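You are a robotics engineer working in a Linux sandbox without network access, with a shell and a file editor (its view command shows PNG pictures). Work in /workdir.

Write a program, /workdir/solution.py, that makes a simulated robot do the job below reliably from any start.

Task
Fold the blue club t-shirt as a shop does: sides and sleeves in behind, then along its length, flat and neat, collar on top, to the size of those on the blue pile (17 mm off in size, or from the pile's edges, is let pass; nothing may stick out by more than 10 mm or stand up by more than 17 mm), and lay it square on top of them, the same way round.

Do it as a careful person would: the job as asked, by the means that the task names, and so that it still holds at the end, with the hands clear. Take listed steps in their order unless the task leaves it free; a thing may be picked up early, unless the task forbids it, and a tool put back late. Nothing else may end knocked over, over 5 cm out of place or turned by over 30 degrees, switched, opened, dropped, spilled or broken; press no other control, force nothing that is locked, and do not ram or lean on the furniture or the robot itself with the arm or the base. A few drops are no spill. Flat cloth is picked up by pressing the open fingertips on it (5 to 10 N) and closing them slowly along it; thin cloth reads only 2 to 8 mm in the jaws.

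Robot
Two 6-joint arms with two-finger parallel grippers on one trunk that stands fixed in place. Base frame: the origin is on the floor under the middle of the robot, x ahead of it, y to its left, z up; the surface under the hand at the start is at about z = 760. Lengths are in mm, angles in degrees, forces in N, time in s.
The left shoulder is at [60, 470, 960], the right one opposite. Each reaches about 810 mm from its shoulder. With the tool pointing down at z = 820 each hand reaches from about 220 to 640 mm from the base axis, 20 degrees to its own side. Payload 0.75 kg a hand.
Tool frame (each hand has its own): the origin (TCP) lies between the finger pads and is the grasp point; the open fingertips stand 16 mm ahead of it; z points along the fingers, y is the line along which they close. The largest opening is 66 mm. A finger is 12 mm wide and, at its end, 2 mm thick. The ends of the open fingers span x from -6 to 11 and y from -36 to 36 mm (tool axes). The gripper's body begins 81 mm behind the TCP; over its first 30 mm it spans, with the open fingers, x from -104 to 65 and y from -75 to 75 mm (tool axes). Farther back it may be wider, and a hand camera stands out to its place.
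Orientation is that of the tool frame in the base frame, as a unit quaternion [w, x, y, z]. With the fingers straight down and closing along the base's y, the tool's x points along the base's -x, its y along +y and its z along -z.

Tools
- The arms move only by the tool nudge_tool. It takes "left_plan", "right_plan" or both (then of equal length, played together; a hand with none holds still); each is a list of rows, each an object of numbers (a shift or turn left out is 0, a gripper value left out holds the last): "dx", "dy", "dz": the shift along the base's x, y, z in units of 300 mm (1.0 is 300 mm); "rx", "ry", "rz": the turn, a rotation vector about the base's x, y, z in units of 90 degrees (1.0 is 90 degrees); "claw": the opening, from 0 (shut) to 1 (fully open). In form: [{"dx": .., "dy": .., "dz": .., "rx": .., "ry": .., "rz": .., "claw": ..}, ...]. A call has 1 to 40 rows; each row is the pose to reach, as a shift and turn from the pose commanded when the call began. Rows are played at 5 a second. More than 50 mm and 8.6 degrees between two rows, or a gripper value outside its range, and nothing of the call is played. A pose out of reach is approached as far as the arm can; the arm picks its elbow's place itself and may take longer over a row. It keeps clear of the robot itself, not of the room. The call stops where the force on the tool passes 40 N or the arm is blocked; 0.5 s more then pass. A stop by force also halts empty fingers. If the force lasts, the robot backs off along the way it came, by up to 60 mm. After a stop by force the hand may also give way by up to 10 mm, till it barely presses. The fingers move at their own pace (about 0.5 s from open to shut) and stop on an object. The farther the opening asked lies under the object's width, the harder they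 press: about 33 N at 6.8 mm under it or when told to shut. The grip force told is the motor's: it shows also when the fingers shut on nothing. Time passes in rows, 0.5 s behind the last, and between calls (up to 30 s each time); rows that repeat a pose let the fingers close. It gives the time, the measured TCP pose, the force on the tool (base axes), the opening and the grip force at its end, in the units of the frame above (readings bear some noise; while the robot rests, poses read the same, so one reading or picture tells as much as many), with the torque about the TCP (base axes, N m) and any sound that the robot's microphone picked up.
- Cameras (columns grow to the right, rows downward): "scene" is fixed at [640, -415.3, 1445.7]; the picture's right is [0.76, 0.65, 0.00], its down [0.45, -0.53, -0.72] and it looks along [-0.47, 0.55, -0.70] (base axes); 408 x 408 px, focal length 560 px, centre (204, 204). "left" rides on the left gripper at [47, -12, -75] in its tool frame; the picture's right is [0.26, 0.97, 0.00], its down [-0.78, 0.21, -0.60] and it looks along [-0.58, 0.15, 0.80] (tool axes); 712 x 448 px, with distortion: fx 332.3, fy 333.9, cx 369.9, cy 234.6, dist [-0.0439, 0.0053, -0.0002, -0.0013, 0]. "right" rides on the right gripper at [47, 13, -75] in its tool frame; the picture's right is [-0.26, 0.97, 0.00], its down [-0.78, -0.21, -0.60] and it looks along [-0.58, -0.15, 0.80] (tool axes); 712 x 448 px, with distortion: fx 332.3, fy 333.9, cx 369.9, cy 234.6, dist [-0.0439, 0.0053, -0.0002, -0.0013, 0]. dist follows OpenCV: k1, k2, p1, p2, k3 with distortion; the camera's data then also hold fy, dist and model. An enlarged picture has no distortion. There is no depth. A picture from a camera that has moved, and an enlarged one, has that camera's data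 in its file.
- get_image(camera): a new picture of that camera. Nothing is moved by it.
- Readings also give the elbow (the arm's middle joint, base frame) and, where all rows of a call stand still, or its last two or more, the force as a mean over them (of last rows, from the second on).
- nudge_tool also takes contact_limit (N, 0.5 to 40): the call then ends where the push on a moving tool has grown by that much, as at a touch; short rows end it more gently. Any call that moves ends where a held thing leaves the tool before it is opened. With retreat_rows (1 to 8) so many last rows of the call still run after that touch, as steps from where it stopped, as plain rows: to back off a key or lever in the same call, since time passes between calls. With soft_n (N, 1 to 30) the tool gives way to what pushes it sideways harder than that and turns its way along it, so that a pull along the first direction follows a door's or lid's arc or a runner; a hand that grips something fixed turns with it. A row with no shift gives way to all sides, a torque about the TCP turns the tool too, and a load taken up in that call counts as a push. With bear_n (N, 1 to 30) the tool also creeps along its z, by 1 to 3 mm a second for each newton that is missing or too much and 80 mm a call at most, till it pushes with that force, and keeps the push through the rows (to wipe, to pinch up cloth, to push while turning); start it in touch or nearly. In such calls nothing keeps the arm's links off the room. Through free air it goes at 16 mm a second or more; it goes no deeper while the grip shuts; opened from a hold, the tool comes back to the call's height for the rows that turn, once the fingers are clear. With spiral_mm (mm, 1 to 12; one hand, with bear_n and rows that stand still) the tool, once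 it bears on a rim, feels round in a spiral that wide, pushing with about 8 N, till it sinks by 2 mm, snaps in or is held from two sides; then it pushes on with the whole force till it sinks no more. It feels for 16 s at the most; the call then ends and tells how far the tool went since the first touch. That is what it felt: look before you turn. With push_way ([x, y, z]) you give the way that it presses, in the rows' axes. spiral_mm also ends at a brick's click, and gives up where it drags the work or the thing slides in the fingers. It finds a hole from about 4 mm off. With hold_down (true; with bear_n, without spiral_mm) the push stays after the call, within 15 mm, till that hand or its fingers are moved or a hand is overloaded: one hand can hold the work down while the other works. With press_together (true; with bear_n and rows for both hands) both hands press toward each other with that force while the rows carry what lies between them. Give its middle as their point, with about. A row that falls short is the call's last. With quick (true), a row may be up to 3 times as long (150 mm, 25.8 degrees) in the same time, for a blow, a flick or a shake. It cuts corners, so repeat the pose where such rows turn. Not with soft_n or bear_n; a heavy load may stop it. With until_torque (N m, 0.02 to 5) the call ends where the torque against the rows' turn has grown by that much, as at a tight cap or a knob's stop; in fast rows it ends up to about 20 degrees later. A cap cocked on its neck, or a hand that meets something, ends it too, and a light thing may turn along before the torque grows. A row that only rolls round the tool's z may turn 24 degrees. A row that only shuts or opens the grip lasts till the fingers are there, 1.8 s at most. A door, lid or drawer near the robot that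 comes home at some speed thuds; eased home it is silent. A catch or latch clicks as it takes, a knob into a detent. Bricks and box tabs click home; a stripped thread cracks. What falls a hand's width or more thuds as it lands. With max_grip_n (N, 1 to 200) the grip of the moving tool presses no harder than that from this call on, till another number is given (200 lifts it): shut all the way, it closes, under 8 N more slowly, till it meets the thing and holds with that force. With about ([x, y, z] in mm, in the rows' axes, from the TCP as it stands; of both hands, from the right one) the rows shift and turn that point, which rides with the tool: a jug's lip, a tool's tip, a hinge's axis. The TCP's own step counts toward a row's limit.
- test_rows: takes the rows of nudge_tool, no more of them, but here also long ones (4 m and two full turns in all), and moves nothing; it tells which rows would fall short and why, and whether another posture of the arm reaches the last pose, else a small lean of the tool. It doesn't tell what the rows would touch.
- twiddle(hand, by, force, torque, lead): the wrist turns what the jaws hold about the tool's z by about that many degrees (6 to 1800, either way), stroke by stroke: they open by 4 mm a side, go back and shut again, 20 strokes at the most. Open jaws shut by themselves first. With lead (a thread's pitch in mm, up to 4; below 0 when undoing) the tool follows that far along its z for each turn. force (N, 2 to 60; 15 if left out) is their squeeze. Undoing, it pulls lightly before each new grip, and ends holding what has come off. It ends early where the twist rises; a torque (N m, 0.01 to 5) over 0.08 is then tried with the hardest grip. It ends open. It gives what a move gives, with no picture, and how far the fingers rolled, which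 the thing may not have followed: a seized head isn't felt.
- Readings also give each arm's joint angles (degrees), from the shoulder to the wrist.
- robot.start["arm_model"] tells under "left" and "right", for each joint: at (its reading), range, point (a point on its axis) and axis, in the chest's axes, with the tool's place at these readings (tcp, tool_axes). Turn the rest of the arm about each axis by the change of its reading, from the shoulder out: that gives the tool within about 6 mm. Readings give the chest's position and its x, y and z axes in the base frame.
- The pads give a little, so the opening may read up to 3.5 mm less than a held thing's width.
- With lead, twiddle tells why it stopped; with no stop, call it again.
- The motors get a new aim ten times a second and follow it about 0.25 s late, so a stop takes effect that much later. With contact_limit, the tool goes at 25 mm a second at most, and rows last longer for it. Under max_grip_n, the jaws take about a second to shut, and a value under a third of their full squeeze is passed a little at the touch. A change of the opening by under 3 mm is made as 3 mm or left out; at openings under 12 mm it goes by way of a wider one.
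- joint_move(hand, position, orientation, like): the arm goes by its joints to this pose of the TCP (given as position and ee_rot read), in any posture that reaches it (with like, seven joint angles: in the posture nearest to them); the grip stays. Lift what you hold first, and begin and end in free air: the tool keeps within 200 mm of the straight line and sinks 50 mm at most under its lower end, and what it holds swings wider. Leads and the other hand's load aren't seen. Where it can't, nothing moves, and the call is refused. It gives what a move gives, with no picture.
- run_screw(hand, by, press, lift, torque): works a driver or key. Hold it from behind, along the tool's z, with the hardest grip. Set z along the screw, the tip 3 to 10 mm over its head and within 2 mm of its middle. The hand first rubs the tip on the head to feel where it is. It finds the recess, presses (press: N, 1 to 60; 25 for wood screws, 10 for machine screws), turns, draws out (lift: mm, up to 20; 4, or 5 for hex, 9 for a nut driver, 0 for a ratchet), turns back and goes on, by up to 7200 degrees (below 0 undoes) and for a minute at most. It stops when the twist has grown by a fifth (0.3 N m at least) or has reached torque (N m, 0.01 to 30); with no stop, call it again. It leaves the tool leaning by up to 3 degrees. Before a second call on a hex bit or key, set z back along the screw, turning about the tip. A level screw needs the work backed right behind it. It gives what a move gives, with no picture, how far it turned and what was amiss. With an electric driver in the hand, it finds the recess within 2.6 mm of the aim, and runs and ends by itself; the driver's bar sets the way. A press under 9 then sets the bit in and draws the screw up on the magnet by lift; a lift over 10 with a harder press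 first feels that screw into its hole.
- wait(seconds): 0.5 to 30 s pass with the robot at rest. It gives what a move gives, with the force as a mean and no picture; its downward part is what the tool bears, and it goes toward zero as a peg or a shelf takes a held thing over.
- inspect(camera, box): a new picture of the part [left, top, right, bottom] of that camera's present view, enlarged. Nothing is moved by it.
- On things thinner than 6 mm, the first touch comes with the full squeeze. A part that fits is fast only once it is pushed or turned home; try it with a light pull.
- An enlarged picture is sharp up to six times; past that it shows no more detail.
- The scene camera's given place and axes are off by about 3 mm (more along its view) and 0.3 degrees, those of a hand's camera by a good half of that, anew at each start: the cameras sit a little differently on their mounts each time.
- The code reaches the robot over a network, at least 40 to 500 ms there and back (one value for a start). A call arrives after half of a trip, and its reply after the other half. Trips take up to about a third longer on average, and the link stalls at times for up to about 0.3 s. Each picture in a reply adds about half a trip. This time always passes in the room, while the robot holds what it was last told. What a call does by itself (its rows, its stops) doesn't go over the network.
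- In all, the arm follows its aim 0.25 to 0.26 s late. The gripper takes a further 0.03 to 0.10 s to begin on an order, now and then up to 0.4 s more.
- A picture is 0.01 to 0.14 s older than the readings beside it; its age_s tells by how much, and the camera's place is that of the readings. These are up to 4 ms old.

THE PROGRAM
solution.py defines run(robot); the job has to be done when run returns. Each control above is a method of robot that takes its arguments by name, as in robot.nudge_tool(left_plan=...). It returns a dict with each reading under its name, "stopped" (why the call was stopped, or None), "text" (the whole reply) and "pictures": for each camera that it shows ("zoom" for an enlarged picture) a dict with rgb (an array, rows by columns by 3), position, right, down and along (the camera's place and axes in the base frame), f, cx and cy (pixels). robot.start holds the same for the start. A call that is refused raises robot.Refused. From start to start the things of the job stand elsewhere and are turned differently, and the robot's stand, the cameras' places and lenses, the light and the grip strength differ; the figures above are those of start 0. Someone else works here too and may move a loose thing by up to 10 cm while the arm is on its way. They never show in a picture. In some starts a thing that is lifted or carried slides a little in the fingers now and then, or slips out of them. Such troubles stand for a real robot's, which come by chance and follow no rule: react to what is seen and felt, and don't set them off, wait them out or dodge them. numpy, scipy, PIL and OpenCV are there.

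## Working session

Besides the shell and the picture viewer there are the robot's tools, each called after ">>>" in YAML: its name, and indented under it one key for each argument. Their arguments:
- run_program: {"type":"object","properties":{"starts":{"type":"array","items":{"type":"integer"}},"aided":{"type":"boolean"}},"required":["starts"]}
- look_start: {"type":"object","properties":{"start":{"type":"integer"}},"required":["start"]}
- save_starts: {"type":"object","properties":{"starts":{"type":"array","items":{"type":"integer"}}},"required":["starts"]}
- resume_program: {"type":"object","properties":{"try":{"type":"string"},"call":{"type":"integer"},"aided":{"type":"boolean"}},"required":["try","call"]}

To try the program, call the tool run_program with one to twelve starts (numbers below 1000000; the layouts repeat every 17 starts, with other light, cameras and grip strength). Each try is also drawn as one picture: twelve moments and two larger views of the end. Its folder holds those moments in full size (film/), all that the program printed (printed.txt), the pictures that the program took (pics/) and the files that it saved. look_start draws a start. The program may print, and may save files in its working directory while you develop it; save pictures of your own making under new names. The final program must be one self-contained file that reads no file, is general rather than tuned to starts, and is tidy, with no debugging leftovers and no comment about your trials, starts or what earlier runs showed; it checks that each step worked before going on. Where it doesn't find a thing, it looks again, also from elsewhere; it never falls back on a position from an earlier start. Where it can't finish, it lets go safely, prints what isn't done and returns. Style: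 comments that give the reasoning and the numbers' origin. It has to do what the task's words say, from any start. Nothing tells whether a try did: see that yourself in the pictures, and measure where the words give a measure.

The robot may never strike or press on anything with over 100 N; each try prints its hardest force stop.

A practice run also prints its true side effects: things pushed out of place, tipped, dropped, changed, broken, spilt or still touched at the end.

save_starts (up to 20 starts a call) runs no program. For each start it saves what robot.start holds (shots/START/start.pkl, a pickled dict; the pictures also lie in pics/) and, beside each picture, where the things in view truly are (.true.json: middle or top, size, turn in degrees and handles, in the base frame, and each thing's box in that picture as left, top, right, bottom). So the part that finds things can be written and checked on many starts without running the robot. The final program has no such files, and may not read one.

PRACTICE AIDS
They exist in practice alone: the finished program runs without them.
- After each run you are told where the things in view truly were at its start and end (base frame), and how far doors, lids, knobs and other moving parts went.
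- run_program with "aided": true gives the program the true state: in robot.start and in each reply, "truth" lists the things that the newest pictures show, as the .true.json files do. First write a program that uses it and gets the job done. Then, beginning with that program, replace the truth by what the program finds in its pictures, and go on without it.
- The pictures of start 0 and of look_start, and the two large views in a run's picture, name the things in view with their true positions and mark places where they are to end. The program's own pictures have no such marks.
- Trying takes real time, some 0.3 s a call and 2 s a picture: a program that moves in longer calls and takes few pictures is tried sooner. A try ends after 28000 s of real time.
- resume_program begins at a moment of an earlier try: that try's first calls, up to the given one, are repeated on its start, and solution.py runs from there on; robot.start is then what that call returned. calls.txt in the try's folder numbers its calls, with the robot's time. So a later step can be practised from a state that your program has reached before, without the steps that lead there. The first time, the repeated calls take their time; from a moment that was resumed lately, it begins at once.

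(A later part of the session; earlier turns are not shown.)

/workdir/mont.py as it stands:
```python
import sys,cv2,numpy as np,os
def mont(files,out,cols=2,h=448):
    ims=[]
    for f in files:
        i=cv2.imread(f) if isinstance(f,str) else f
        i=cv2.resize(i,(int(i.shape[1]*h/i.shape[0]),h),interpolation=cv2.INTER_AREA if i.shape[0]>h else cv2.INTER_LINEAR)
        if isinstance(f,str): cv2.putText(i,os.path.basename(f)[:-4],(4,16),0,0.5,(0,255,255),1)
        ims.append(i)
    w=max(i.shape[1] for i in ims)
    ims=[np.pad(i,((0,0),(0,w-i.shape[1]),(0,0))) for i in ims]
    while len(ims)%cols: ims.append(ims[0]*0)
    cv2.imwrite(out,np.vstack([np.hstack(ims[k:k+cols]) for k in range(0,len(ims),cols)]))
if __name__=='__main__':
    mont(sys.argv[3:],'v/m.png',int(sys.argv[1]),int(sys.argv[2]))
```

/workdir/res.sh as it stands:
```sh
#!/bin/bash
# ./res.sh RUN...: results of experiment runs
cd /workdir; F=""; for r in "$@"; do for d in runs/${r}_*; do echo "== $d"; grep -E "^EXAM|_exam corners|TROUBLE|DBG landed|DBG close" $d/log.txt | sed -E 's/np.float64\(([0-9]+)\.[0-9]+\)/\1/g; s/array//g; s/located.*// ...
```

View /workdir/v/a.png

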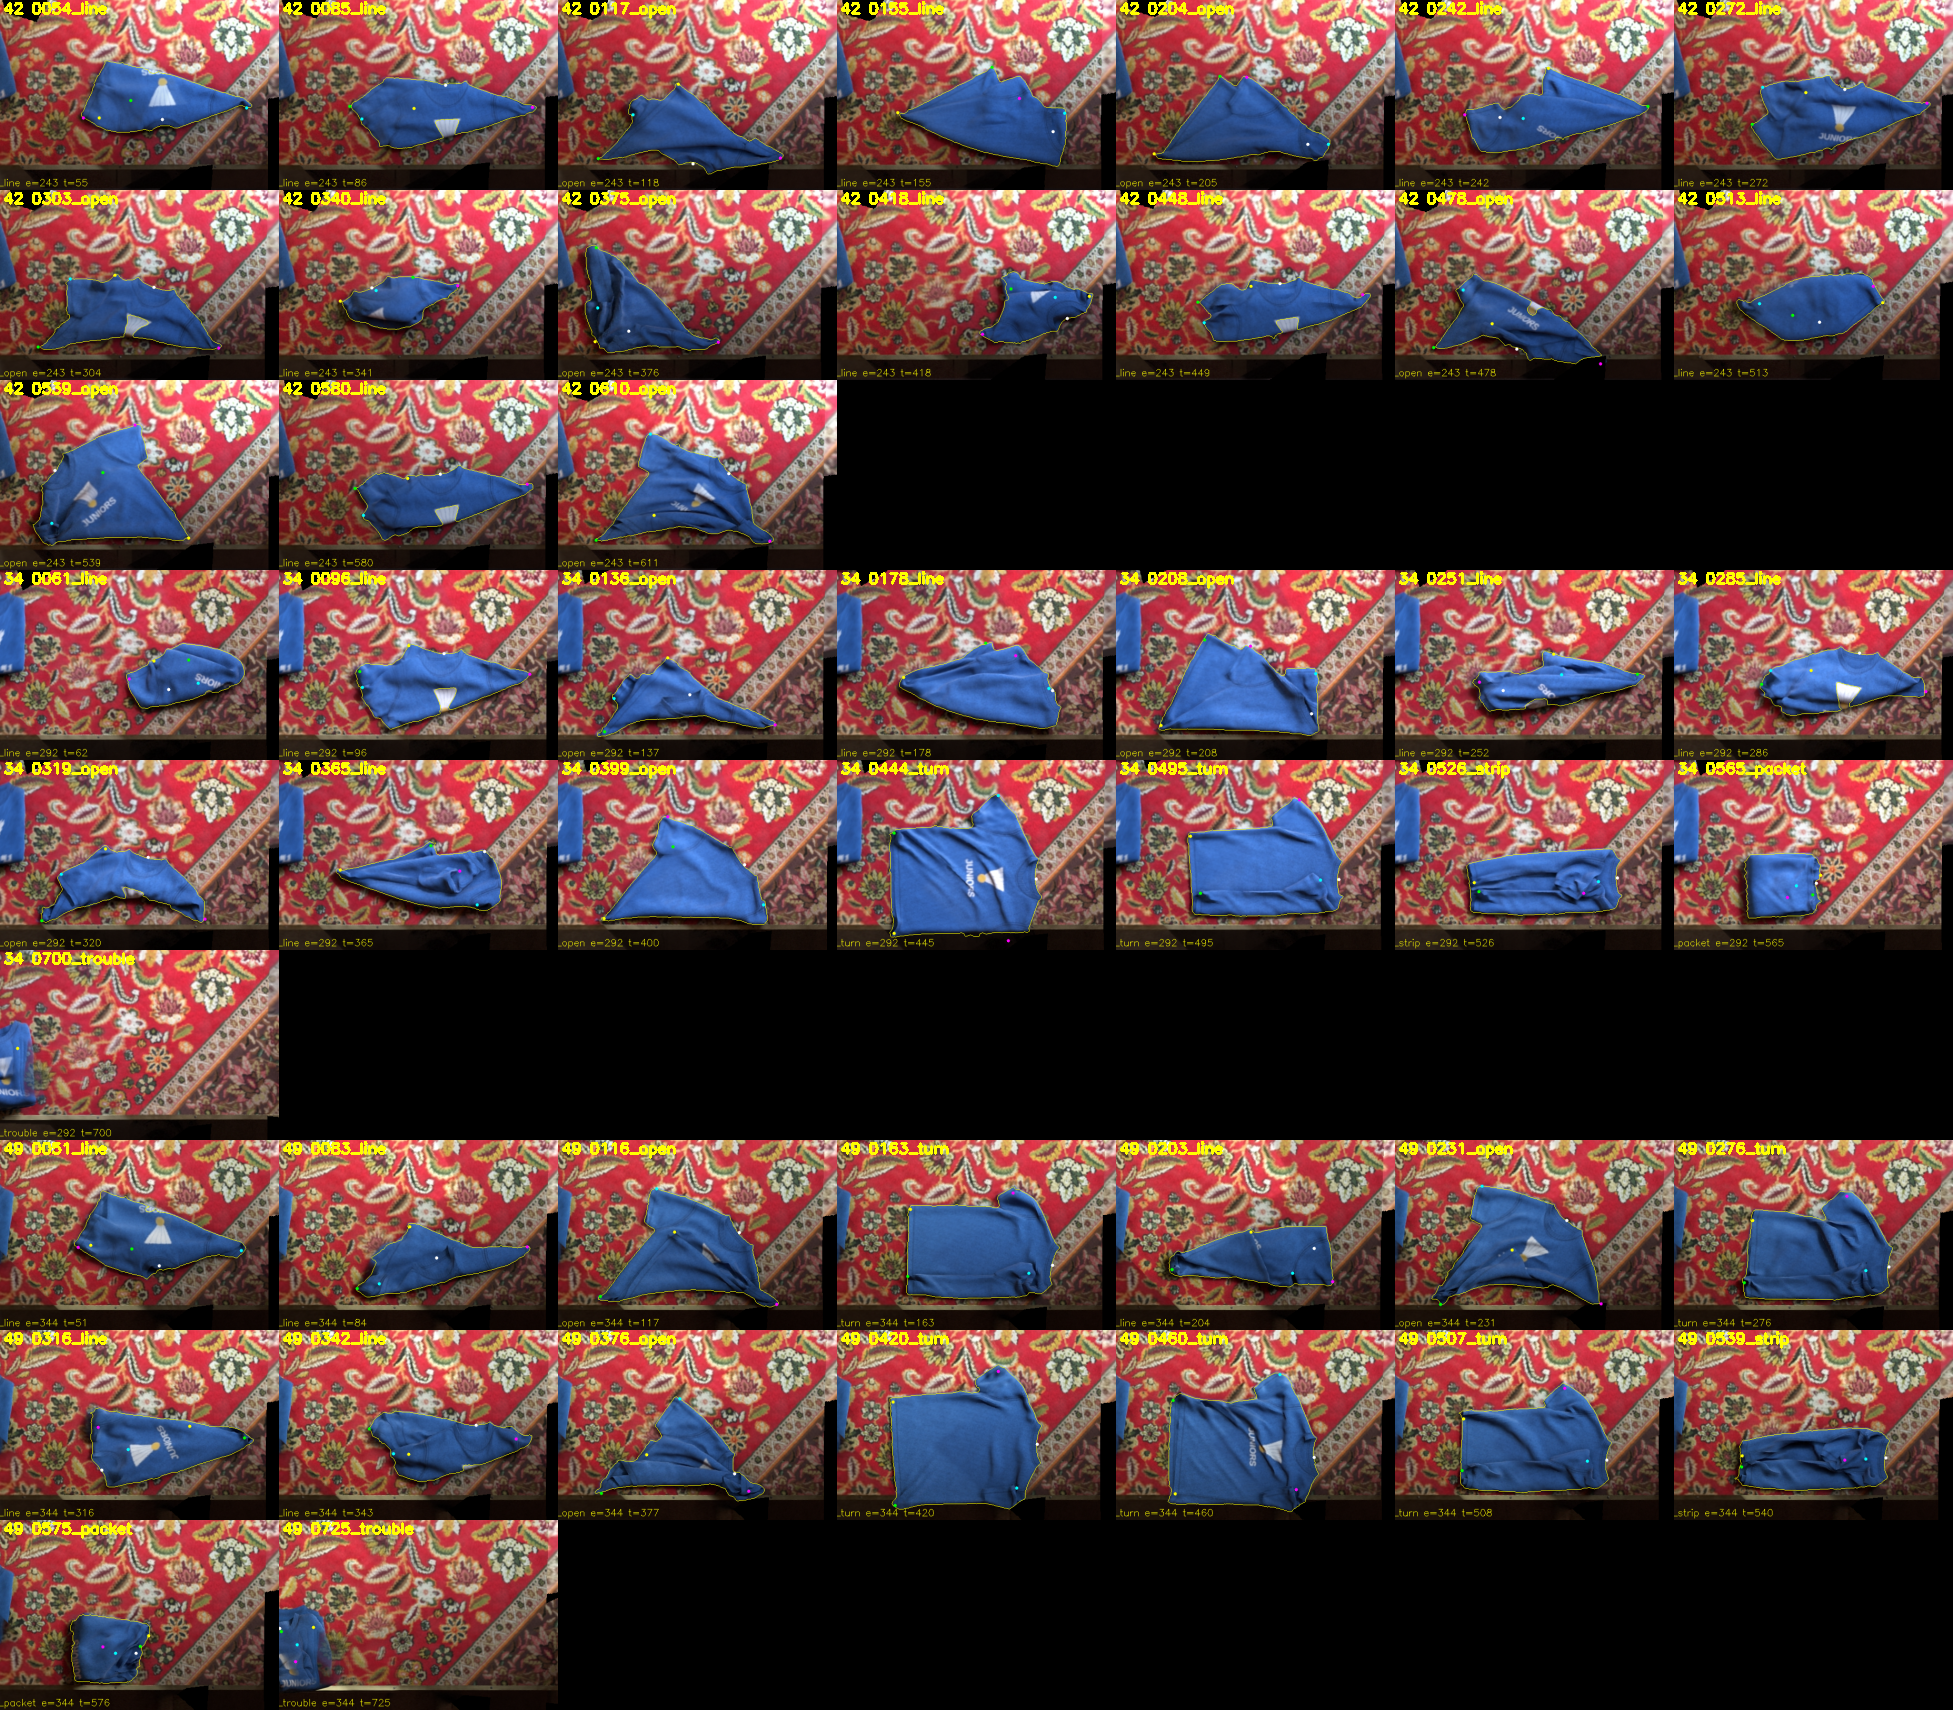

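View /workdir/v/b.png

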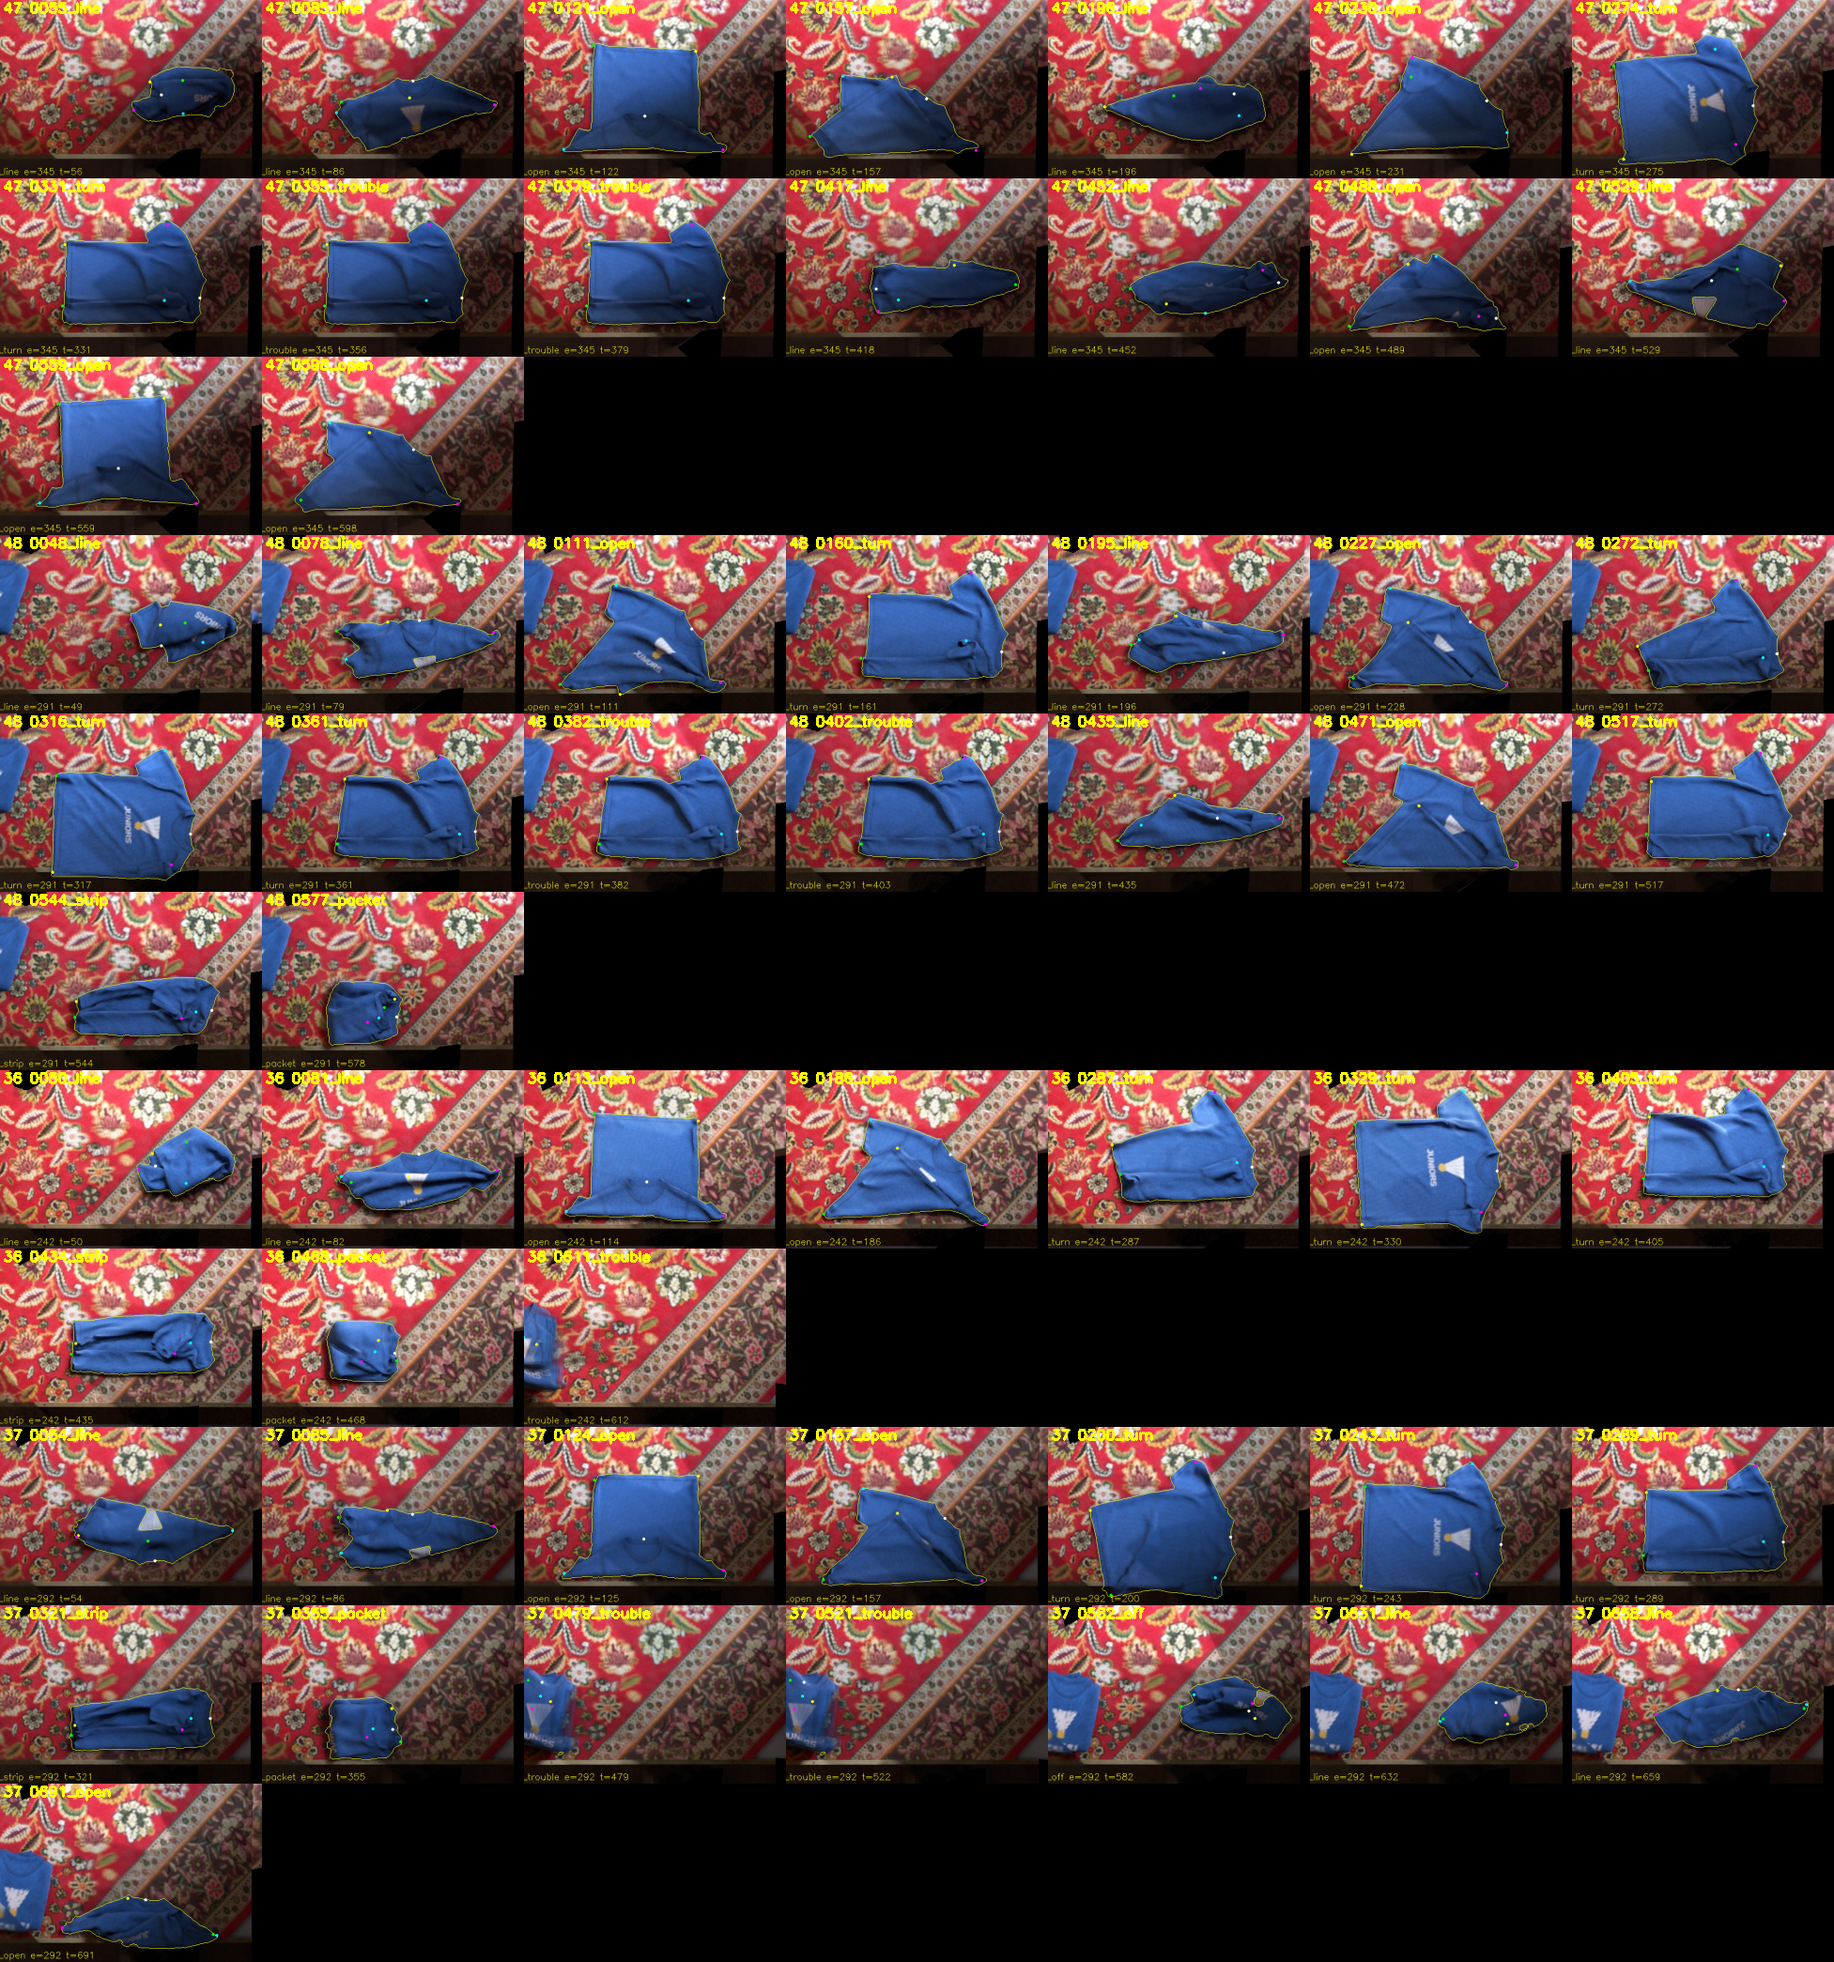

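```bash
cd /workdir && for k in 49 48 47 42 50 44; do echo "== $k"; grep -E "^DBG (half|second|side |T )|^[0-9]+_(turn|open) truth|^TROUBLE" runs/050_start$k/log.txt | grep -v "side hold" | sed -E 's/ truth.*//' | cut -c1-100 | uniq | tr '\n' ';' | sed 's/DBG //g; s/;\([0-9]\{4\}_\)/\n\1/g'; echo; done; cat off.py
```

```text
== 49
side 7.3 1 False 190
0116_open;side 2.2 1 True 313
0163_turn;half 4.4 False [470.6  -6.6] 268 [105.1  95.7] 11;side 5.3 1 False 265;second 4.4 False 267;T 5.1 358;side 5.3 1 False 265
0231_open;side 1.5 1 True 318
0276_turn;half 7.2 False [451.1  -4.6] 268 [92.8 76.3] 6;side 4.2 1 False 273;second 7.2 False 269;T 6.9 3;side 4.2 1 False 273
0376_open;side 3.5 1 False 289
0420_turn;side 3.5 1 False 270
0460_turn;side 2.3 1 True 270
0507_turn;half 3.7 False [426.5   3.9] 271 [73.4 72.4] 6;TROUBLE t=707 Trouble('the shirt stands up by 27 mm');TROUBLE t=753 Trouble('the shirt stands up by 27 mm');
== 48
side 8.5 -1 False 33
0111_open;side 2.0 1 True 310
0160_turn;half 2.5 False [430.2 -50.4] 266 [104.   84.7] 7;side 2.9 1 False 267;T 6.3 1;side 2.9 1 False 267
0227_open;side 2.0 1 True 317
0272_turn;half 6.7 False [303.6 -42.3] 285 [38.4 67. ] 9;side 1.8 1 False 280
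0316_turn;side 1.2 1 True 267
0361_turn;half 4.0 False [417.6 -38.9] 266 [92.  75.3] 10;TROUBLE t=361 Trouble('the cloth is out of reach');half 4.0 False [417.4 -39.1] 266 [92.  75.7] 10;TROUBLE t=382 Trouble('the cloth is out of reach');side 2.6 1 False 270;T 5.7 357;side 2.6 1 False 270
0471_open;side 1.8 1 True 313
0517_turn;half 4.0 False [420.4 -40.7] 266 [99.6 79.2] 6;
== 47
side 8.5 -1 False 237
0121_open;side 5.9 1 False 331;second 9.3 False 66;T 2.7 178
0157_open;side 4.0 1 False 325;second 9.1 False 93;T 6.4 3;side 4.0 1 False 325
0230_open;side 2.5 1 False 310
0274_turn;side 4.0 1 True 272;second 3.4 True 273;side 4.0 1 True 272;second 3.4 True 273
0331_turn;half 2.7 False [470.7  -2.4] 267 [99.5 77.4] 3;TROUBLE t=331 Trouble('the cloth is out of reach');half 2.8 False [470.6  -2.4] 267 [99.7 77.3] 3;TROUBLE t=355 Trouble('the cloth is out of reach');side 4.0 1 False 267;second 2.7 False 267;T 6.0 2;side 4.0 1 False 267
0488_open;side 5.5 1 True 17;second 10.4 False 223;T 7.8 222;side 5.5 1 True 17
0559_open;side 5.7 -1 False 29;second 8.8 False 70;T 2.7 184
0598_open;TROUBLE t=598 Trouble('the shirt has not come to lie flat');
== 42
side 7.1 1 False 211
0117_open;side 6.2 -1 False 172;second 9.7 False 219;T 8.3 138;side 6.2 -1 False 172
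0204_open;side 5.7 1 False 25;second 9.3 False 230;T 5.9 232;side 5.7 1 False 25
0303_open;side 4.4 1 False 335;second 9.6 False 265;T 7.5 178;side 4.4 1 False 335
0375_open;side 6.4 -1 False 343;second 9.9 False 79;T 7.3 278;side 6.4 -1 False 343
0478_open;side 6.5 1 False 319;second 9.1 False 243;T 7.1 154;side 6.5 1 False 319
0539_open;side 1.9 -1 True 50;T 6.7 2;side 1.9 -1 True 50
0610_open;TROUBLE t=610 Trouble('the shirt has not come to lie flat');
== 50
side 8.4 -1 False 245
0112_open;side 1.8 1 True 316
0161_turn;half 2.9 False [399.  -24.1] 276 [85.2 99.2] 6;TROUBLE t=161 Trouble('the cloth is out of reach');half 2.9 False [399.3 -24.1] 276 [85.5 98.8] 6;TROUBLE t=183 Trouble('the cloth is out of reach');side 4.3 1 False 276;second 3.0 False 276;side 4.3 1 False 276;second 3.0 False 276
0247_turn;side 1.5 1 True 273;side 1.5 1 True 274
0320_turn;half 3.1 False [417.2 -32.9] 269 [91.6 86.1] 9;TROUBLE t=498 Trouble('the shirt stands up by 31 mm');TROUBLE t=537 Trouble('the shirt stands up by 31 mm');side 15.0 1 False 68;second 15.0 False 264;T 15.0 276;side 6.6 -1 False 28
0690_open;TROUBLE t=690 Trouble('the shirt has not come to lie flat');
== 44
side 8.1 1 False 177
0119_open;side 1.8 1 True 314
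0165_turn;half 5.9 False [382.3 -27.4] 274 [67.5 79. ] 21;side 2.3 1 False 272
0209_turn;side 1.3 1 True 270
0255_turn;half 2.8 False [407.5 -29.7] 270 [80.9 81.6] 3;TROUBLE t=320 Trouble("the folded shirt is not of the pile's size");TROUBLE t=341 Trouble("the folded shirt is not of the pile's size");side 7.3 1 False 327;second 13.6 False 406;T 8.4 272;side 7.3 1 False 327
0431_open;side 5.0 -1 True 336;second 10.3 False 73;T 7.8 11;side 5.0 -1 True 336
0539_open;side 4.1 1 False 157;second 7.9 False 253;T 8.0 356;side 4.1 1 False 157
0602_open;TROUBLE t=602 Trouble('the shirt has not come to lie flat');
# offline helpers
import pickle,sys,glob,time,os
exec(''.join(open(f).read() for f in sorted(glob.glob('src/[a-z]_*.py'))))
from mont import mont
np.set_printoptions(precision=1,suppress=True,linewidth=170)
def load(path):
    vs,truth,extra=pickle.load(open(path,'rb')); out=[]
    for d in vs: v=View.__new__(View); v.__dict__.update(d); out.append(v)
    return out,truth,extra
def firsts():
    d={}
    for f in sorted(glob.glob('runs/02[01]_start*/first.views')): d[int(f.split('start')[1].split('/')[0])]=f
    return dict(sorted(d.items()))
def show(im,box=(200,800,-600,650),marks=(),lines=(),label=''):
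    im=np.ascontiguousarray(im[...,::-1]) if im.ndim==3 else cv2.cvtColor(np.uint8(im*255 if im.dtype!=np.uint8 else im),cv2.COLOR_GRAY2BGR)
    cols=[(0,255,0),(0,255,255),(255,0,255),(255,255,0),(255,255,255)]
    for k,l in enumerate(lines): cv2.polylines(im,[np.int32(np.round(to_cells(np.array(l))))],True,cols[(k+1)%5],1)
    for k,p in enumerate(marks): cv2.circle(im,tuple(np.int32(np.round(to_cells(p)))),3,cols[k%5],-1)
    (c0,r0),(c1,r1)=np.int32(to_cells(np.array([[box[0],box[2]],[box[1],box[3]]])))
    im=np.ascontiguousarray(im[r0:r1,c0:c1][::-1,::-1]); cv2.putText(im,label,(4,14),0,0.5,(0,255,255),1); return im
class Plot:
    """points are (d, n): d up, n to the right"""
    def __init__(s,d=(-30,450),n=(-270,270),k=2):
        s.d,s.n,s.k=d,n,k; s.im=np.full((int((d[1]-d[0])*k),int((n[1]-n[0])*k),3),255,np.uint8); s.c=0
        for v in range(-600,601,20):
            cv2.line(s.im,s.p((v,n[0])),s.p((v,n[1])),(225,225,225) if v%100 else (160,160,160)); cv2.line(s.im,s.p((d[0],v)),s.p((d[1],v)),(225,225,225) if v%100 else (160,160,160))
            if v%100==0: cv2.putText(s.im,str(v),s.p((v,n[0])),0,0.4,(0,0,0)); cv2.putText(s.im,str(v),s.p((d[0]+2,v)),0,0.4,(0,0,0))
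    def p(s,q): return (int((q[1]-s.n[0])*s.k),int((s.d[1]-q[0])*s.k))
    def line(s,P,col=None,w=1):
        if col is None: s.c+=1; col=[(255,0,0),(0,160,0),(0,0,255),(200,0,200),(0,160,200),(200,160,0),(90,90,90)][s.c%7]
        cv2.polylines(s.im,[np.int32([s.p(q) for q in P])],True,col,w,cv2.LINE_AA)
    def dots(s,P,col=(120,120,120)):
        for q in P: cv2.circle(s.im,s.p(q),1,col,-1)
def rim(mask): return from_cells(max(cv2.findContours(mask.astype(np.uint8),cv2.RETR_EXTERNAL,cv2.CHAIN_APPROX_NONE)[0],key=len)[:,0])
def corners(T):
    t=[t for t in T if t['name'].startswith('blue')][0]; return np.array(t['own_corners']+[t['neck']])[:,:2]
```

```bash
cd /workdir && grep -h "DBG packet" runs/050_start46/log.txt | cut -c1-250; ./res.sh 051 052 053 054 055 2>&1 | cut -c1-260; grep -h VARIANT runs/05[1-5]_*/log.txt; for d in runs/050_start*; do echo $d $(grep -h "DBG flip hold" $d/log.txt | sed 's/.*length//' | cut -c1-6) $(grep -h "^EXAM" $d/log.txt | head -1 | cut -c1-90); done
```

```text
DBG packet [ 412.6 -111.3] -86 width [183.  183.  178.5 172.5 171.  171.5] fold [-101.  -103.5 -104.5 -105.5 -105. ] collar [ 94.5 107.5 105.5 103.5 102.  100.5 101.  101.5 102.  104.5 106.5 111.5 107. ]
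DBG packet [ 412.8 -111.4] -86 width [183.  183.  178.5 172.  171.  171. ] fold [-101.5 -104.  -104.5 -105.5 -105. ] collar [ 95.  108.  104.5 101.5 101.5 100.  101.  101.5 102.5 104.5 106.5 112.  106.5]
== runs/051_start46
DBG landed {'left': (([-67.7,  73.4]), 31, ([ 0.2, -0.7, -0.7]), -94), 'right': (([-80.6, -81.4]), 24, ([ 0.4,  0.1, -0.9]), -81)}
EXAM 0354_exam reach [116.  94. 114. 108.] tags [0. 0. 2. 0.] h 38.0 cork [-48.   9.] askew -2.2 far [-17, -62, 35, 27] 
0354_exam corners [[-96.0, 81.0], [-99.0, -90.0], [105.0, -83.0], [91.0, 99.0]] own [[84.0, 22.0], [72.0, -94.0], [13.0, 42.0], [56.0, -1.0]] neck [111.   5.] top 39.0
== runs/052_start46
DBG landed {'left': (([-56.5,  71.8]), 60, ([ 0.2, -0.8, -0.6]), -95), 'right': (([-72. , -79.8]), 54, ([ 0.4,  0.1, -0.9]), -81)}
EXAM 0350_exam reach [114.  94. 116. 106.] tags [0. 0. 2. 0.] h 42.0 cork [-46.   8.] askew -1.7 far [13, -67, 36, 17] 
0350_exam corners [[-94.0, 83.0], [-103.0, -85.0], [104.0, -85.0], [94.0, 99.0]] own [[85.0, 12.0], [68.0, -95.0], [14.0, 43.0], [62.0, 0.0]] neck [114.   3.] top 44.0
== runs/053_start46
  File "solution.py", line 641, in play
    raise Trouble("an arm has fallen short")
<run_path>.Trouble: an arm has fallen short
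ls: cannot access 'runs/053_start46/*_exam.png': No such file or directory
== runs/054_start46
DBG landed {'left': (([-64. ,  72.7]), 22, ([ 0.2, -0.7, -0.7]), -94), 'right': (([-77., -82.]), 18, ([ 0.4,  0.1, -0.9]), -81)}
EXAM 0350_exam reach [116.  92. 110. 108.] tags [0. 0. 0. 0.] h 34.0 cork [-48.   6.] askew -2.8 far [-21, -62, 37, 45] 
0350_exam corners [[-94.0, 80.0], [-101.0, -92.0], [106.0, -88.0], [96.0, 95.0]] own [[88.0, 11.0], [83.0, -89.0], [18.0, 44.0], [62.0, -2.0]] neck [112.  -2.] top 35.0
== runs/055_start46
DBG landed {'left': (([-80.2,  75. ]), 28, ([ 0.2, -0.6, -0.8]), -93), 'right': (([-74.3, -76.3]), 20, ([ 0.4,  0.1, -0.9]), -81)}
EXAM 0345_exam reach [116.  92. 106. 100.] tags [0. 0. 0. 0.] h 38.0 cork [-40.   0.] askew -1.9 far [-18, -63, 32, 46] 
0345_exam corners [[-95.0, 78.0], [-94.0, -89.0], [113.0, -78.0], [102.0, 94.0]] own [[83.0, 25.0], [89.0, -76.0], [23.0, 38.0], [69.0, 1.0]] neck [117.  -3.] top 36.0
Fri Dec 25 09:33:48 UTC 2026
VARIANT {'state': '/workdir/runs/050_start46/0286_ready.pkl', 'at': 36, 'paths': [[(-235, 205, 1, 20), (-228, 165, 1, 20), (-190, 150, 1, 20), (-130, 128, 1, 20)], [(-75, 95, 1, 20), (-30, 55, 0.5, 20), (0, 25, 0.2, 20)]]}
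VARIANT {'state': '/workdir/runs/051_start46/0314_hung.pkl', 'at': 40, 'paths': [[(-235, 205, 1, 20), (-228, 165, 1, 20), (-190, 150, 1, 20), (-130, 128, 1, 20), (-75, 100, 1, 20), (-30, 75, 0.5, 20), (-5, 55, 0.2, 20)]], 'open': 24.0, 'away': ((6, 10), (14, 30), (25, 80))}
VARIANT {'state': '/workdir/runs/051_start46/0314_hung.pkl', 'at': 34, 'paths': [[(-235, 205, 1, 20), (-228, 165, 1, 20), (-190, 150, 1, 25), (-130, 128, 1, 32), (-75, 98, 1, 40), (-30, 65, 0.5, 45), (0, 38, 0.2, 45)]], 'open': 24.0, 'away': ((16, 16), (30, 34), (45, 80))}
VARIANT {'state': '/workdir/runs/051_start46/0314_hung.pkl', 'at': 38, 'paths': [[(-235, 205, 1, 20), (-228, 165, 1, 20), (-190, 150, 1, 20), (-130, 128, 1, 20), (-75, 95, 1, 20), (-30, 55, 0.5, 20), (0, 18, 0.2, 20)]], 'open': 22.0, 'away': ((12, 5), (26, 10), (40, 18), (50, 35), (52, 90))}
VARIANT {'state': '/workdir/runs/050_start46/0286_ready.pkl', 'comp': 7, 'inset': 13, 'bite': 42.0, 'at': 32, 'paths': [[(-235, 205, 1, 20), (-228, 165, 1, 20), (-190, 150, 1, 20), (-130, 128, 1, 20), (-75, 95, 1, 20), (-30, 55, 0.5, 20), (0, 22, 0.2, 20)]]}
runs/050_start34 216.0 EXAM 0680_exam the shirt does not cover the pile
runs/050_start36 212.8 EXAM 0594_exam reach [116. 94. 128. 88.] tags [4. 0. 2. 0.] h 52.0 cork [-54. 26.] aske
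runs/050_start37 226.0 EXAM 0462_exam reach [104. 88. 134. 100.] tags [2. 2. 0. 0.] h 50.0 cork [-68. 10.] aske
runs/050_start39
runs/050_start41 212.3 EXAM 0759_exam reach [106. 92. 126. 98.] tags [0. 0. 0. 0.] h 40.0 cork [-62. 22.] aske
runs/050_start42
runs/050_start44
runs/050_start46 216.2 EXAM 0340_exam reach [102. 90. 120. 104.] tags [0. 2. 0. 0.] h 48.0 cork [-62. 6.] aske
runs/050_start47
runs/050_start48 228.9 EXAM 0698_exam reach [104. 94. 130. 116.] tags [0. 2. 0. 0.] h 42.0 cork [-60. 22.] aske
runs/050_start49 218.6 EXAM 0707_exam reach [100. 102. 120. 92.] tags [0. 0. 0. 0.] h 48.0 cork [-74. 36.] aske
runs/050_start50 211.6 EXAM 0498_exam reach [ 92. 94. 128. 92.] tags [0. 0. 0. 0.] h 52.0 cork [-60. 19.] aske
```

View /workdir/v/m.png

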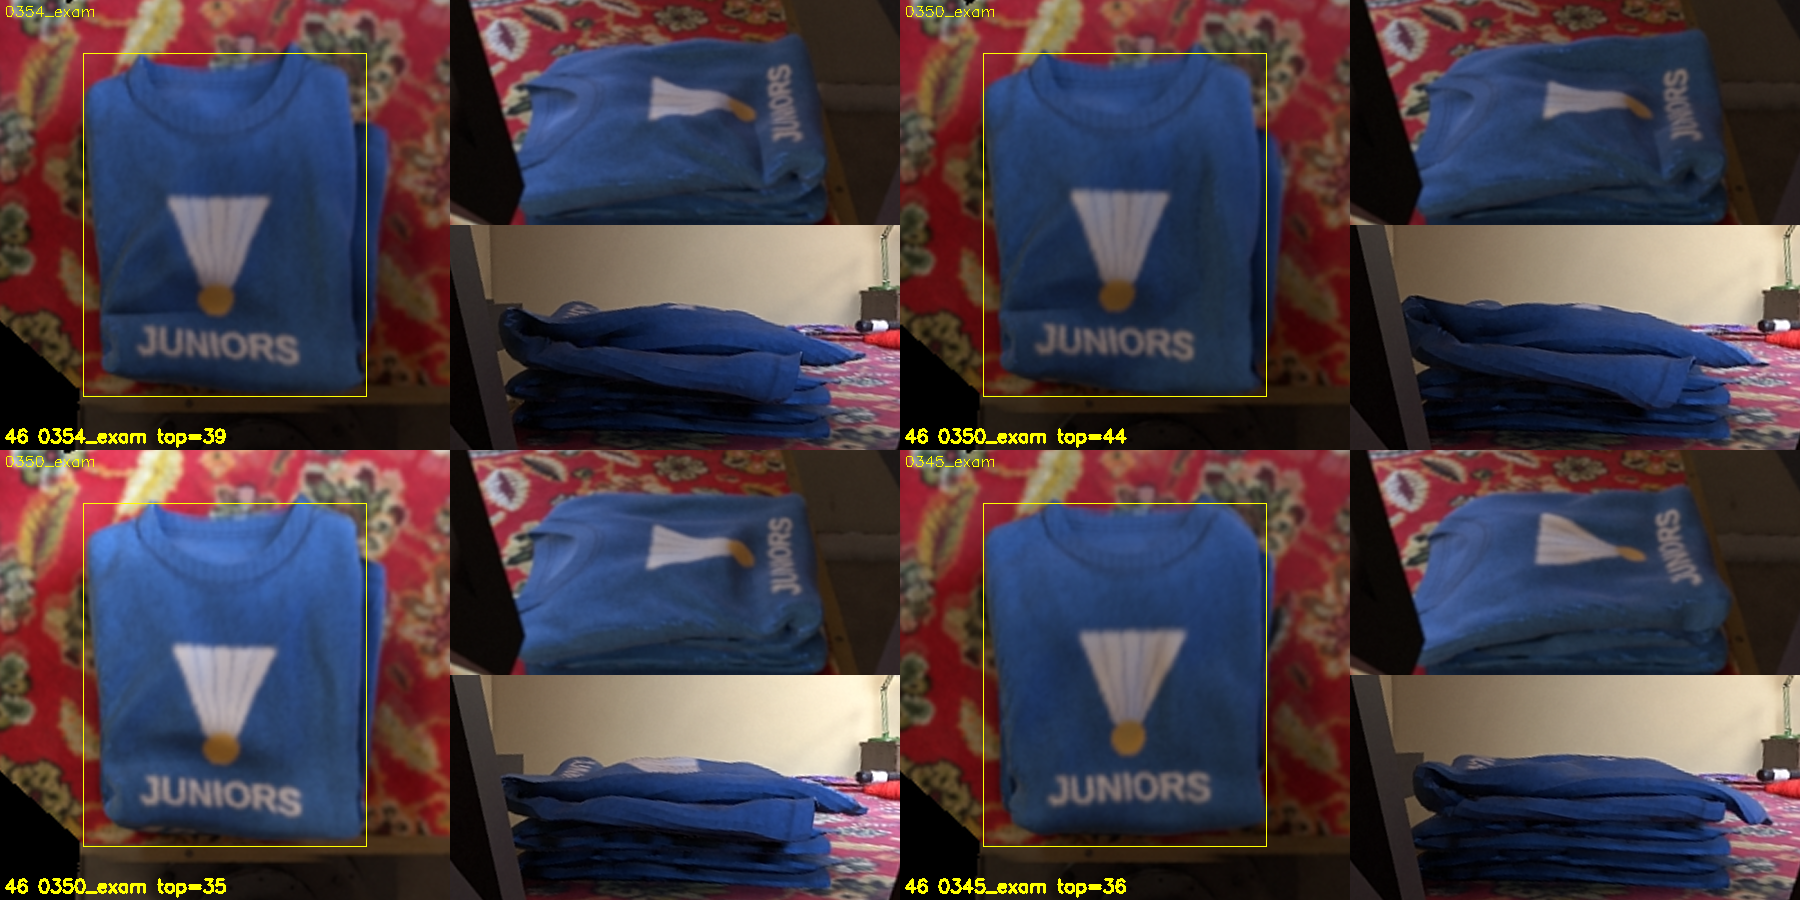

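```bash
cd /workdir && grep -h "DBG flip hold\|DBG pinch" runs/051_start46/log.txt runs/055_start46/log.txt | cut -c1-250; cat t28.py | head -40; ls old | tail -3
```

```text
DBG pinch {'left': (array([ 0.7, -8.1,  7.7]), 6.3, 4, 44), 'right': (array([4.2, 5.2, 8.4]), 6.3, 4, 16)}
DBG flip hold [27.7 10.1] [-74.1  79.8] length 215.0
DBG pinch {'left': (array([ 1.5, -2.1,  5.3]), 4.8, 4, 36), 'right': (array([4.4, 1.4, 8.3]), 7.0, 14, 12)}
DBG flip hold [11.3 14.8] [-75.8  74.5] length 215.0
from off import *
for f in ['runs/044_start1/stacked.views','runs/045_start1/stacked.views','runs/046_start1/stacked.views','runs/046_start1/nose.views']+[f'runs/042_start{k}/stacked.views' for k in (0,4,6,8,10,11,13,14)]:
    V,T,X=load(f)
    P=sorted([t for t in T if t['name'].startswith('folded')],key=lambda t:-t['centre'][2])[0]; F=Frame(P['centre'][:2],P['yaw']+90)
    t=[t for t in T if t['name'].startswith('blue')][0]; t0=time.time()
    S=Stacked(V[:4],F); C=F.local(np.array(t['corners'])); neck=F.local(np.array(t['neck']))
    print(f[5:],'reach',S.reach,'tags',S.tags,'h',S.height,t['top_z']-802,'cork',S.cork,'neck',neck,'askew',S.askew and round(S.askew),round(bearing(neck-S.cork)),[round(S.farthest(w)) for w in SIDES])
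exp_whole.py
f_fold.py
g_pile.py
```

```bash
cd /workdir && ls old; for f in old/*/f_fold.py old/f_fold.py; do echo $f; grep -n -A12 "hold = Hold(self, frame)" $f | grep -v "#D" | cut -c1-170; done 2>/dev/null | head -70; for d in runs/050_start*; do echo $d; grep -h "DBG far\|DBG strip" $d/log.txt | uniq | cut -c1-150 | head -2; done
```

```text
025
030
031
032
038
040
043
046
046b
048
050
a_head.py
b_view.py
c_arm.py
d_sight.py
dbg.py
e_cloth.py
exp042.py
exp_036.py
exp_037.py
exp_038.py
exp_whole.py
f_fold.py
g_pile.py
old/025/f_fold.py
102:        hold = Hold(self, frame)
103-        d, fold = hold.d + (-1, 4), 2 * HALF_WIDTH - self.near_fold(frame) + 5
104-        print('DBG far', frame.origin, frame.angle, 'near fold', self.near_fold(frame), 'hold', hold.d, hold.n)
105-        flap = hold.n - fold
106-        path = [(frame, d, fold + flap * share, height) for share, height in
107-                ((0.9, (20, 30)), (0.45, (34, 65)), (0, (38, 78)), (-0.55, (30, 58)), (-1, self.low + np.array([0, 5])))]
108-        hold.move(*path, step=18)
109-        hold.release(*path[-1])
110-        self.survey()
111-
112-    def strip(self, sight):
113-        """The frame of the shirt with both sides folded in."""
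114-        outline = between(HALF_WIDTH, -HALF_WIDTH)
old/030/f_fold.py
161:        hold = Hold(self, frame)
162-        d, fold = hold.d + (-1, 4), 2 * HALF_WIDTH - self.near_fold(frame)[0] + 9
163-        print('DBG far', 'hold', hold.d, hold.n, 'fold', fold)
164-        flap = hold.n - fold
165-        hold.lower(*((frame, d, fold + flap * share, height) for share, height in
166-                     ((0.9, (20, 30)), (0.45, (34, 65)), (0, (38, 78)), (-0.55, (30, 58)), (-1, self.low[0] + np.array([0, 9])))))
167-        self.let_go(both(34.0))
168-        self.survey(10.0)
169-
170-    def strip(self):
171-        """The frame of the shirt with both sides folded in; its collar is on the right."""
172-        frame = Lie(self.sight, between(HALF_WIDTH, -HALF_WIDTH), whole=True).frame
173-        frame = frame if abs(wrap(frame.angle + 90)) < 90 else Frame(frame((SHIRT_LENGTH - 10, 0)), frame.angle + 180)
old/031/f_fold.py
179:        hold = Hold(self, frame)
180-        d, fold = hold.d + (-1, 4), np.array([165, 180]) - self.near_fold(frame)[0] + (14, 19)
181-        print('DBG far', 'hold', hold.d, hold.n, 'fold', fold)
182-        flap = hold.n - fold
183-        hold.lower(*((frame, d, fold + flap * share, height) for share, height in
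184-                     ((0.9, (20, 30)), (0.45, (36, 65)), (0, (42, 78)), (-0.55, (32, 58)), (-1, (10, 19)))))
185-        self.let_go(both(32.0), -frame.axes[1])
186-        self.survey(8.0)
187-
188-    def sides(self, frame, ds):
189-        """The n of the folded shirt's two sides at each d: the right one, then the left one."""
190-        return np.array([[side * (self.sight.reach(frame((d, side * 85)), frame.axes[1] * side, 50) + 85) for side in (-1, 1)] for d in ds])
191-
old/032/f_fold.py
180:        hold = Hold(self, frame)
181-        d, fold = hold.d + (-1, 4), np.array([165, 180]) - self.near_fold(frame)[0] + (14, 19)
182-        print('DBG far', 'hold', hold.d, hold.n, 'fold', fold)
183-        flap = hold.n - fold
184-        hold.lower(*((frame, d, fold + flap * share, height) for share, height in
185-                     ((0.9, (20, 30)), (0.45, (36, 65)), (0, (42, 78)), (-0.55, (32, 58)), (-1, (10, 19)))))
186-        self.let_go(both(32.0), -frame.axes[1])
187-        self.survey(8.0)
188-
189-    def sides(self, frame, ds):
190-        """The n of the folded shirt's two sides at each d: the right one, then the left one."""
191-        return np.array([[side * (self.sight.reach(frame((d, side * 85)), frame.axes[1] * side, 50) + 85) for side in (-1, 1)] for d in ds])
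192-
old/038/f_fold.py
180:        hold = Hold(self, frame)
181-        d, fold = hold.d + (-1, 4), np.array([165, 180]) - self.near_fold(frame)[0] + (14, 19)
182-        print('DBG far', 'hold', hold.d, hold.n, 'fold', fold)
183-        flap = hold.n - fold
184-        hold.lower(*((frame, d, fold + flap * share, height) for share, height in
185-                     ((0.9, (20, 30)), (0.45, (36, 65)), (0, (42, 78)), (-0.55, (32, 58)), (-1, (10, 19)))))
186-        self.let_go(both(32.0), -frame.axes[1])
187-        self.survey(8.0)
188-
189-    def sides(self, frame, ds):
190-        """The n of the folded shirt's two sides at each d: the right one, then the left one."""
191-        return np.array([[side * (self.sight.reach(frame((d, side * 85)), frame.axes[1] * side, 50) + 85) for side in (-1, 1)] for d in ds])
192-
runs/050_start34
DBG far hold [ 11.1 302.4] [146.  230.6] fold [ 96.9 103.2]
DBG strip [398.8 -23.3] 273 widths [146.5 160.5 173.5 177.  176.5 178.5 175.5] hem [ -6.   -4.   -4.5  -7.  -10. ] collar [411.5 417.  427.  417.  413
runs/050_start36
DBG far hold [ 22.  287.5] [149.1 241.4] fold [ 86.5 110.1]
DBG strip [411.9 -31.5] 272 widths [155.5 164.5 175.  176.5 173.5 181.  173.5] hem [-12.   -8.5  -5.   -1.   -1.5] collar [407.  421.5 422.  419.5 415
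runs/050_start37
DBG far hold [ 10.3 315.2] [150.1 231.1] fold [ 83.6 110.5]
DBG strip [386.9 -32.4] 275 widths [136.  141.5 147.  162.  168.5 179.5 175.5] hem [-12.  -15.  -11.   -6.5  -6.5] collar [405.  421.  415.5 415.5 414
runs/050_start39
DBG far hold [ 12.1 286. ] [134.6 234.3] fold [111.4 103.7]
DBG strip [401.2 -19.6] 274 widths [158.  175.5 174.  174.  168.  172.5 163. ] hem [-3.5  3.  -0.5  3.  -0.5] collar [388.5 403.  413.5 416.5 413.  41
runs/050_start41
DBG far hold [ 11.1 300.3] [136.2 235.7] fold [104.6 108.7]
DBG strip [396.9 -31.4] 274 widths [149.5 160.5 171.  171.  173.5 175.5 175.5] hem [-2.5 -2.5 -0.5 -5.5 -6.5] collar [408.5 416.  421.  415.  413.  41
runs/050_start42
runs/050_start44
DBG far hold [ 13.3 299.3] [145.2 231. ] fold [ 99.1 114.4]
DBG strip [402.  -28.7] 274 widths [136.  149.5 166.5 175.5 181.5 184.5 176.5] hem [-7.5 -5.5  2.  -3.5  3. ] collar [416.  420.5 414.5 413.  412.5 41
runs/050_start46
DBG far hold [ 13.8 295.2] [137.3 235.4] fold [100.7 112.4]
DBG strip [408.  -32.8] 274 widths [163.5 172.  172.5 171.  169.  169.5 161.5] hem [ 3.5  3.5  4.  -1.5 -8. ] collar [385.5 395.  400.5 409.5 410.  41
runs/050_start47
runs/050_start48
DBG far hold [ 14.4 304.4] [134.4 247.8] fold [ 80.4 116.8]
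DBG strip [392.3 -39.7] 274 widths [119.  140.  159.  168.  171.  172.5 153.5] hem [ 1.  -9.   1.5  1.5 34.5] collar [379.5 389.5 395.  403.5 411.  41
runs/050_start49
DBG far hold [ 11.2 282. ] [147.  227.3] fold [106.6 123.6]
DBG strip [432.1   6. ] 273 widths [130.  149.5 162.  169.5 169.  172.  160.5] hem [ 2.5 -5.   2.5  2.5  5.5] collar [399.  417.  414.  410.5 411.5 41
runs/050_start50
DBG far hold [ 20.  297.9] [146.3 230.9] fold [ 88.4 109.9]
DBG strip [393.9 -31.6] 275 widths [130.5 144.  156.  168.  180.5 186.  185. ] hem [11.5 -6.5 -0.5 -1.   1. ] collar [407.  415.5 412.  412.  414.5 41
```

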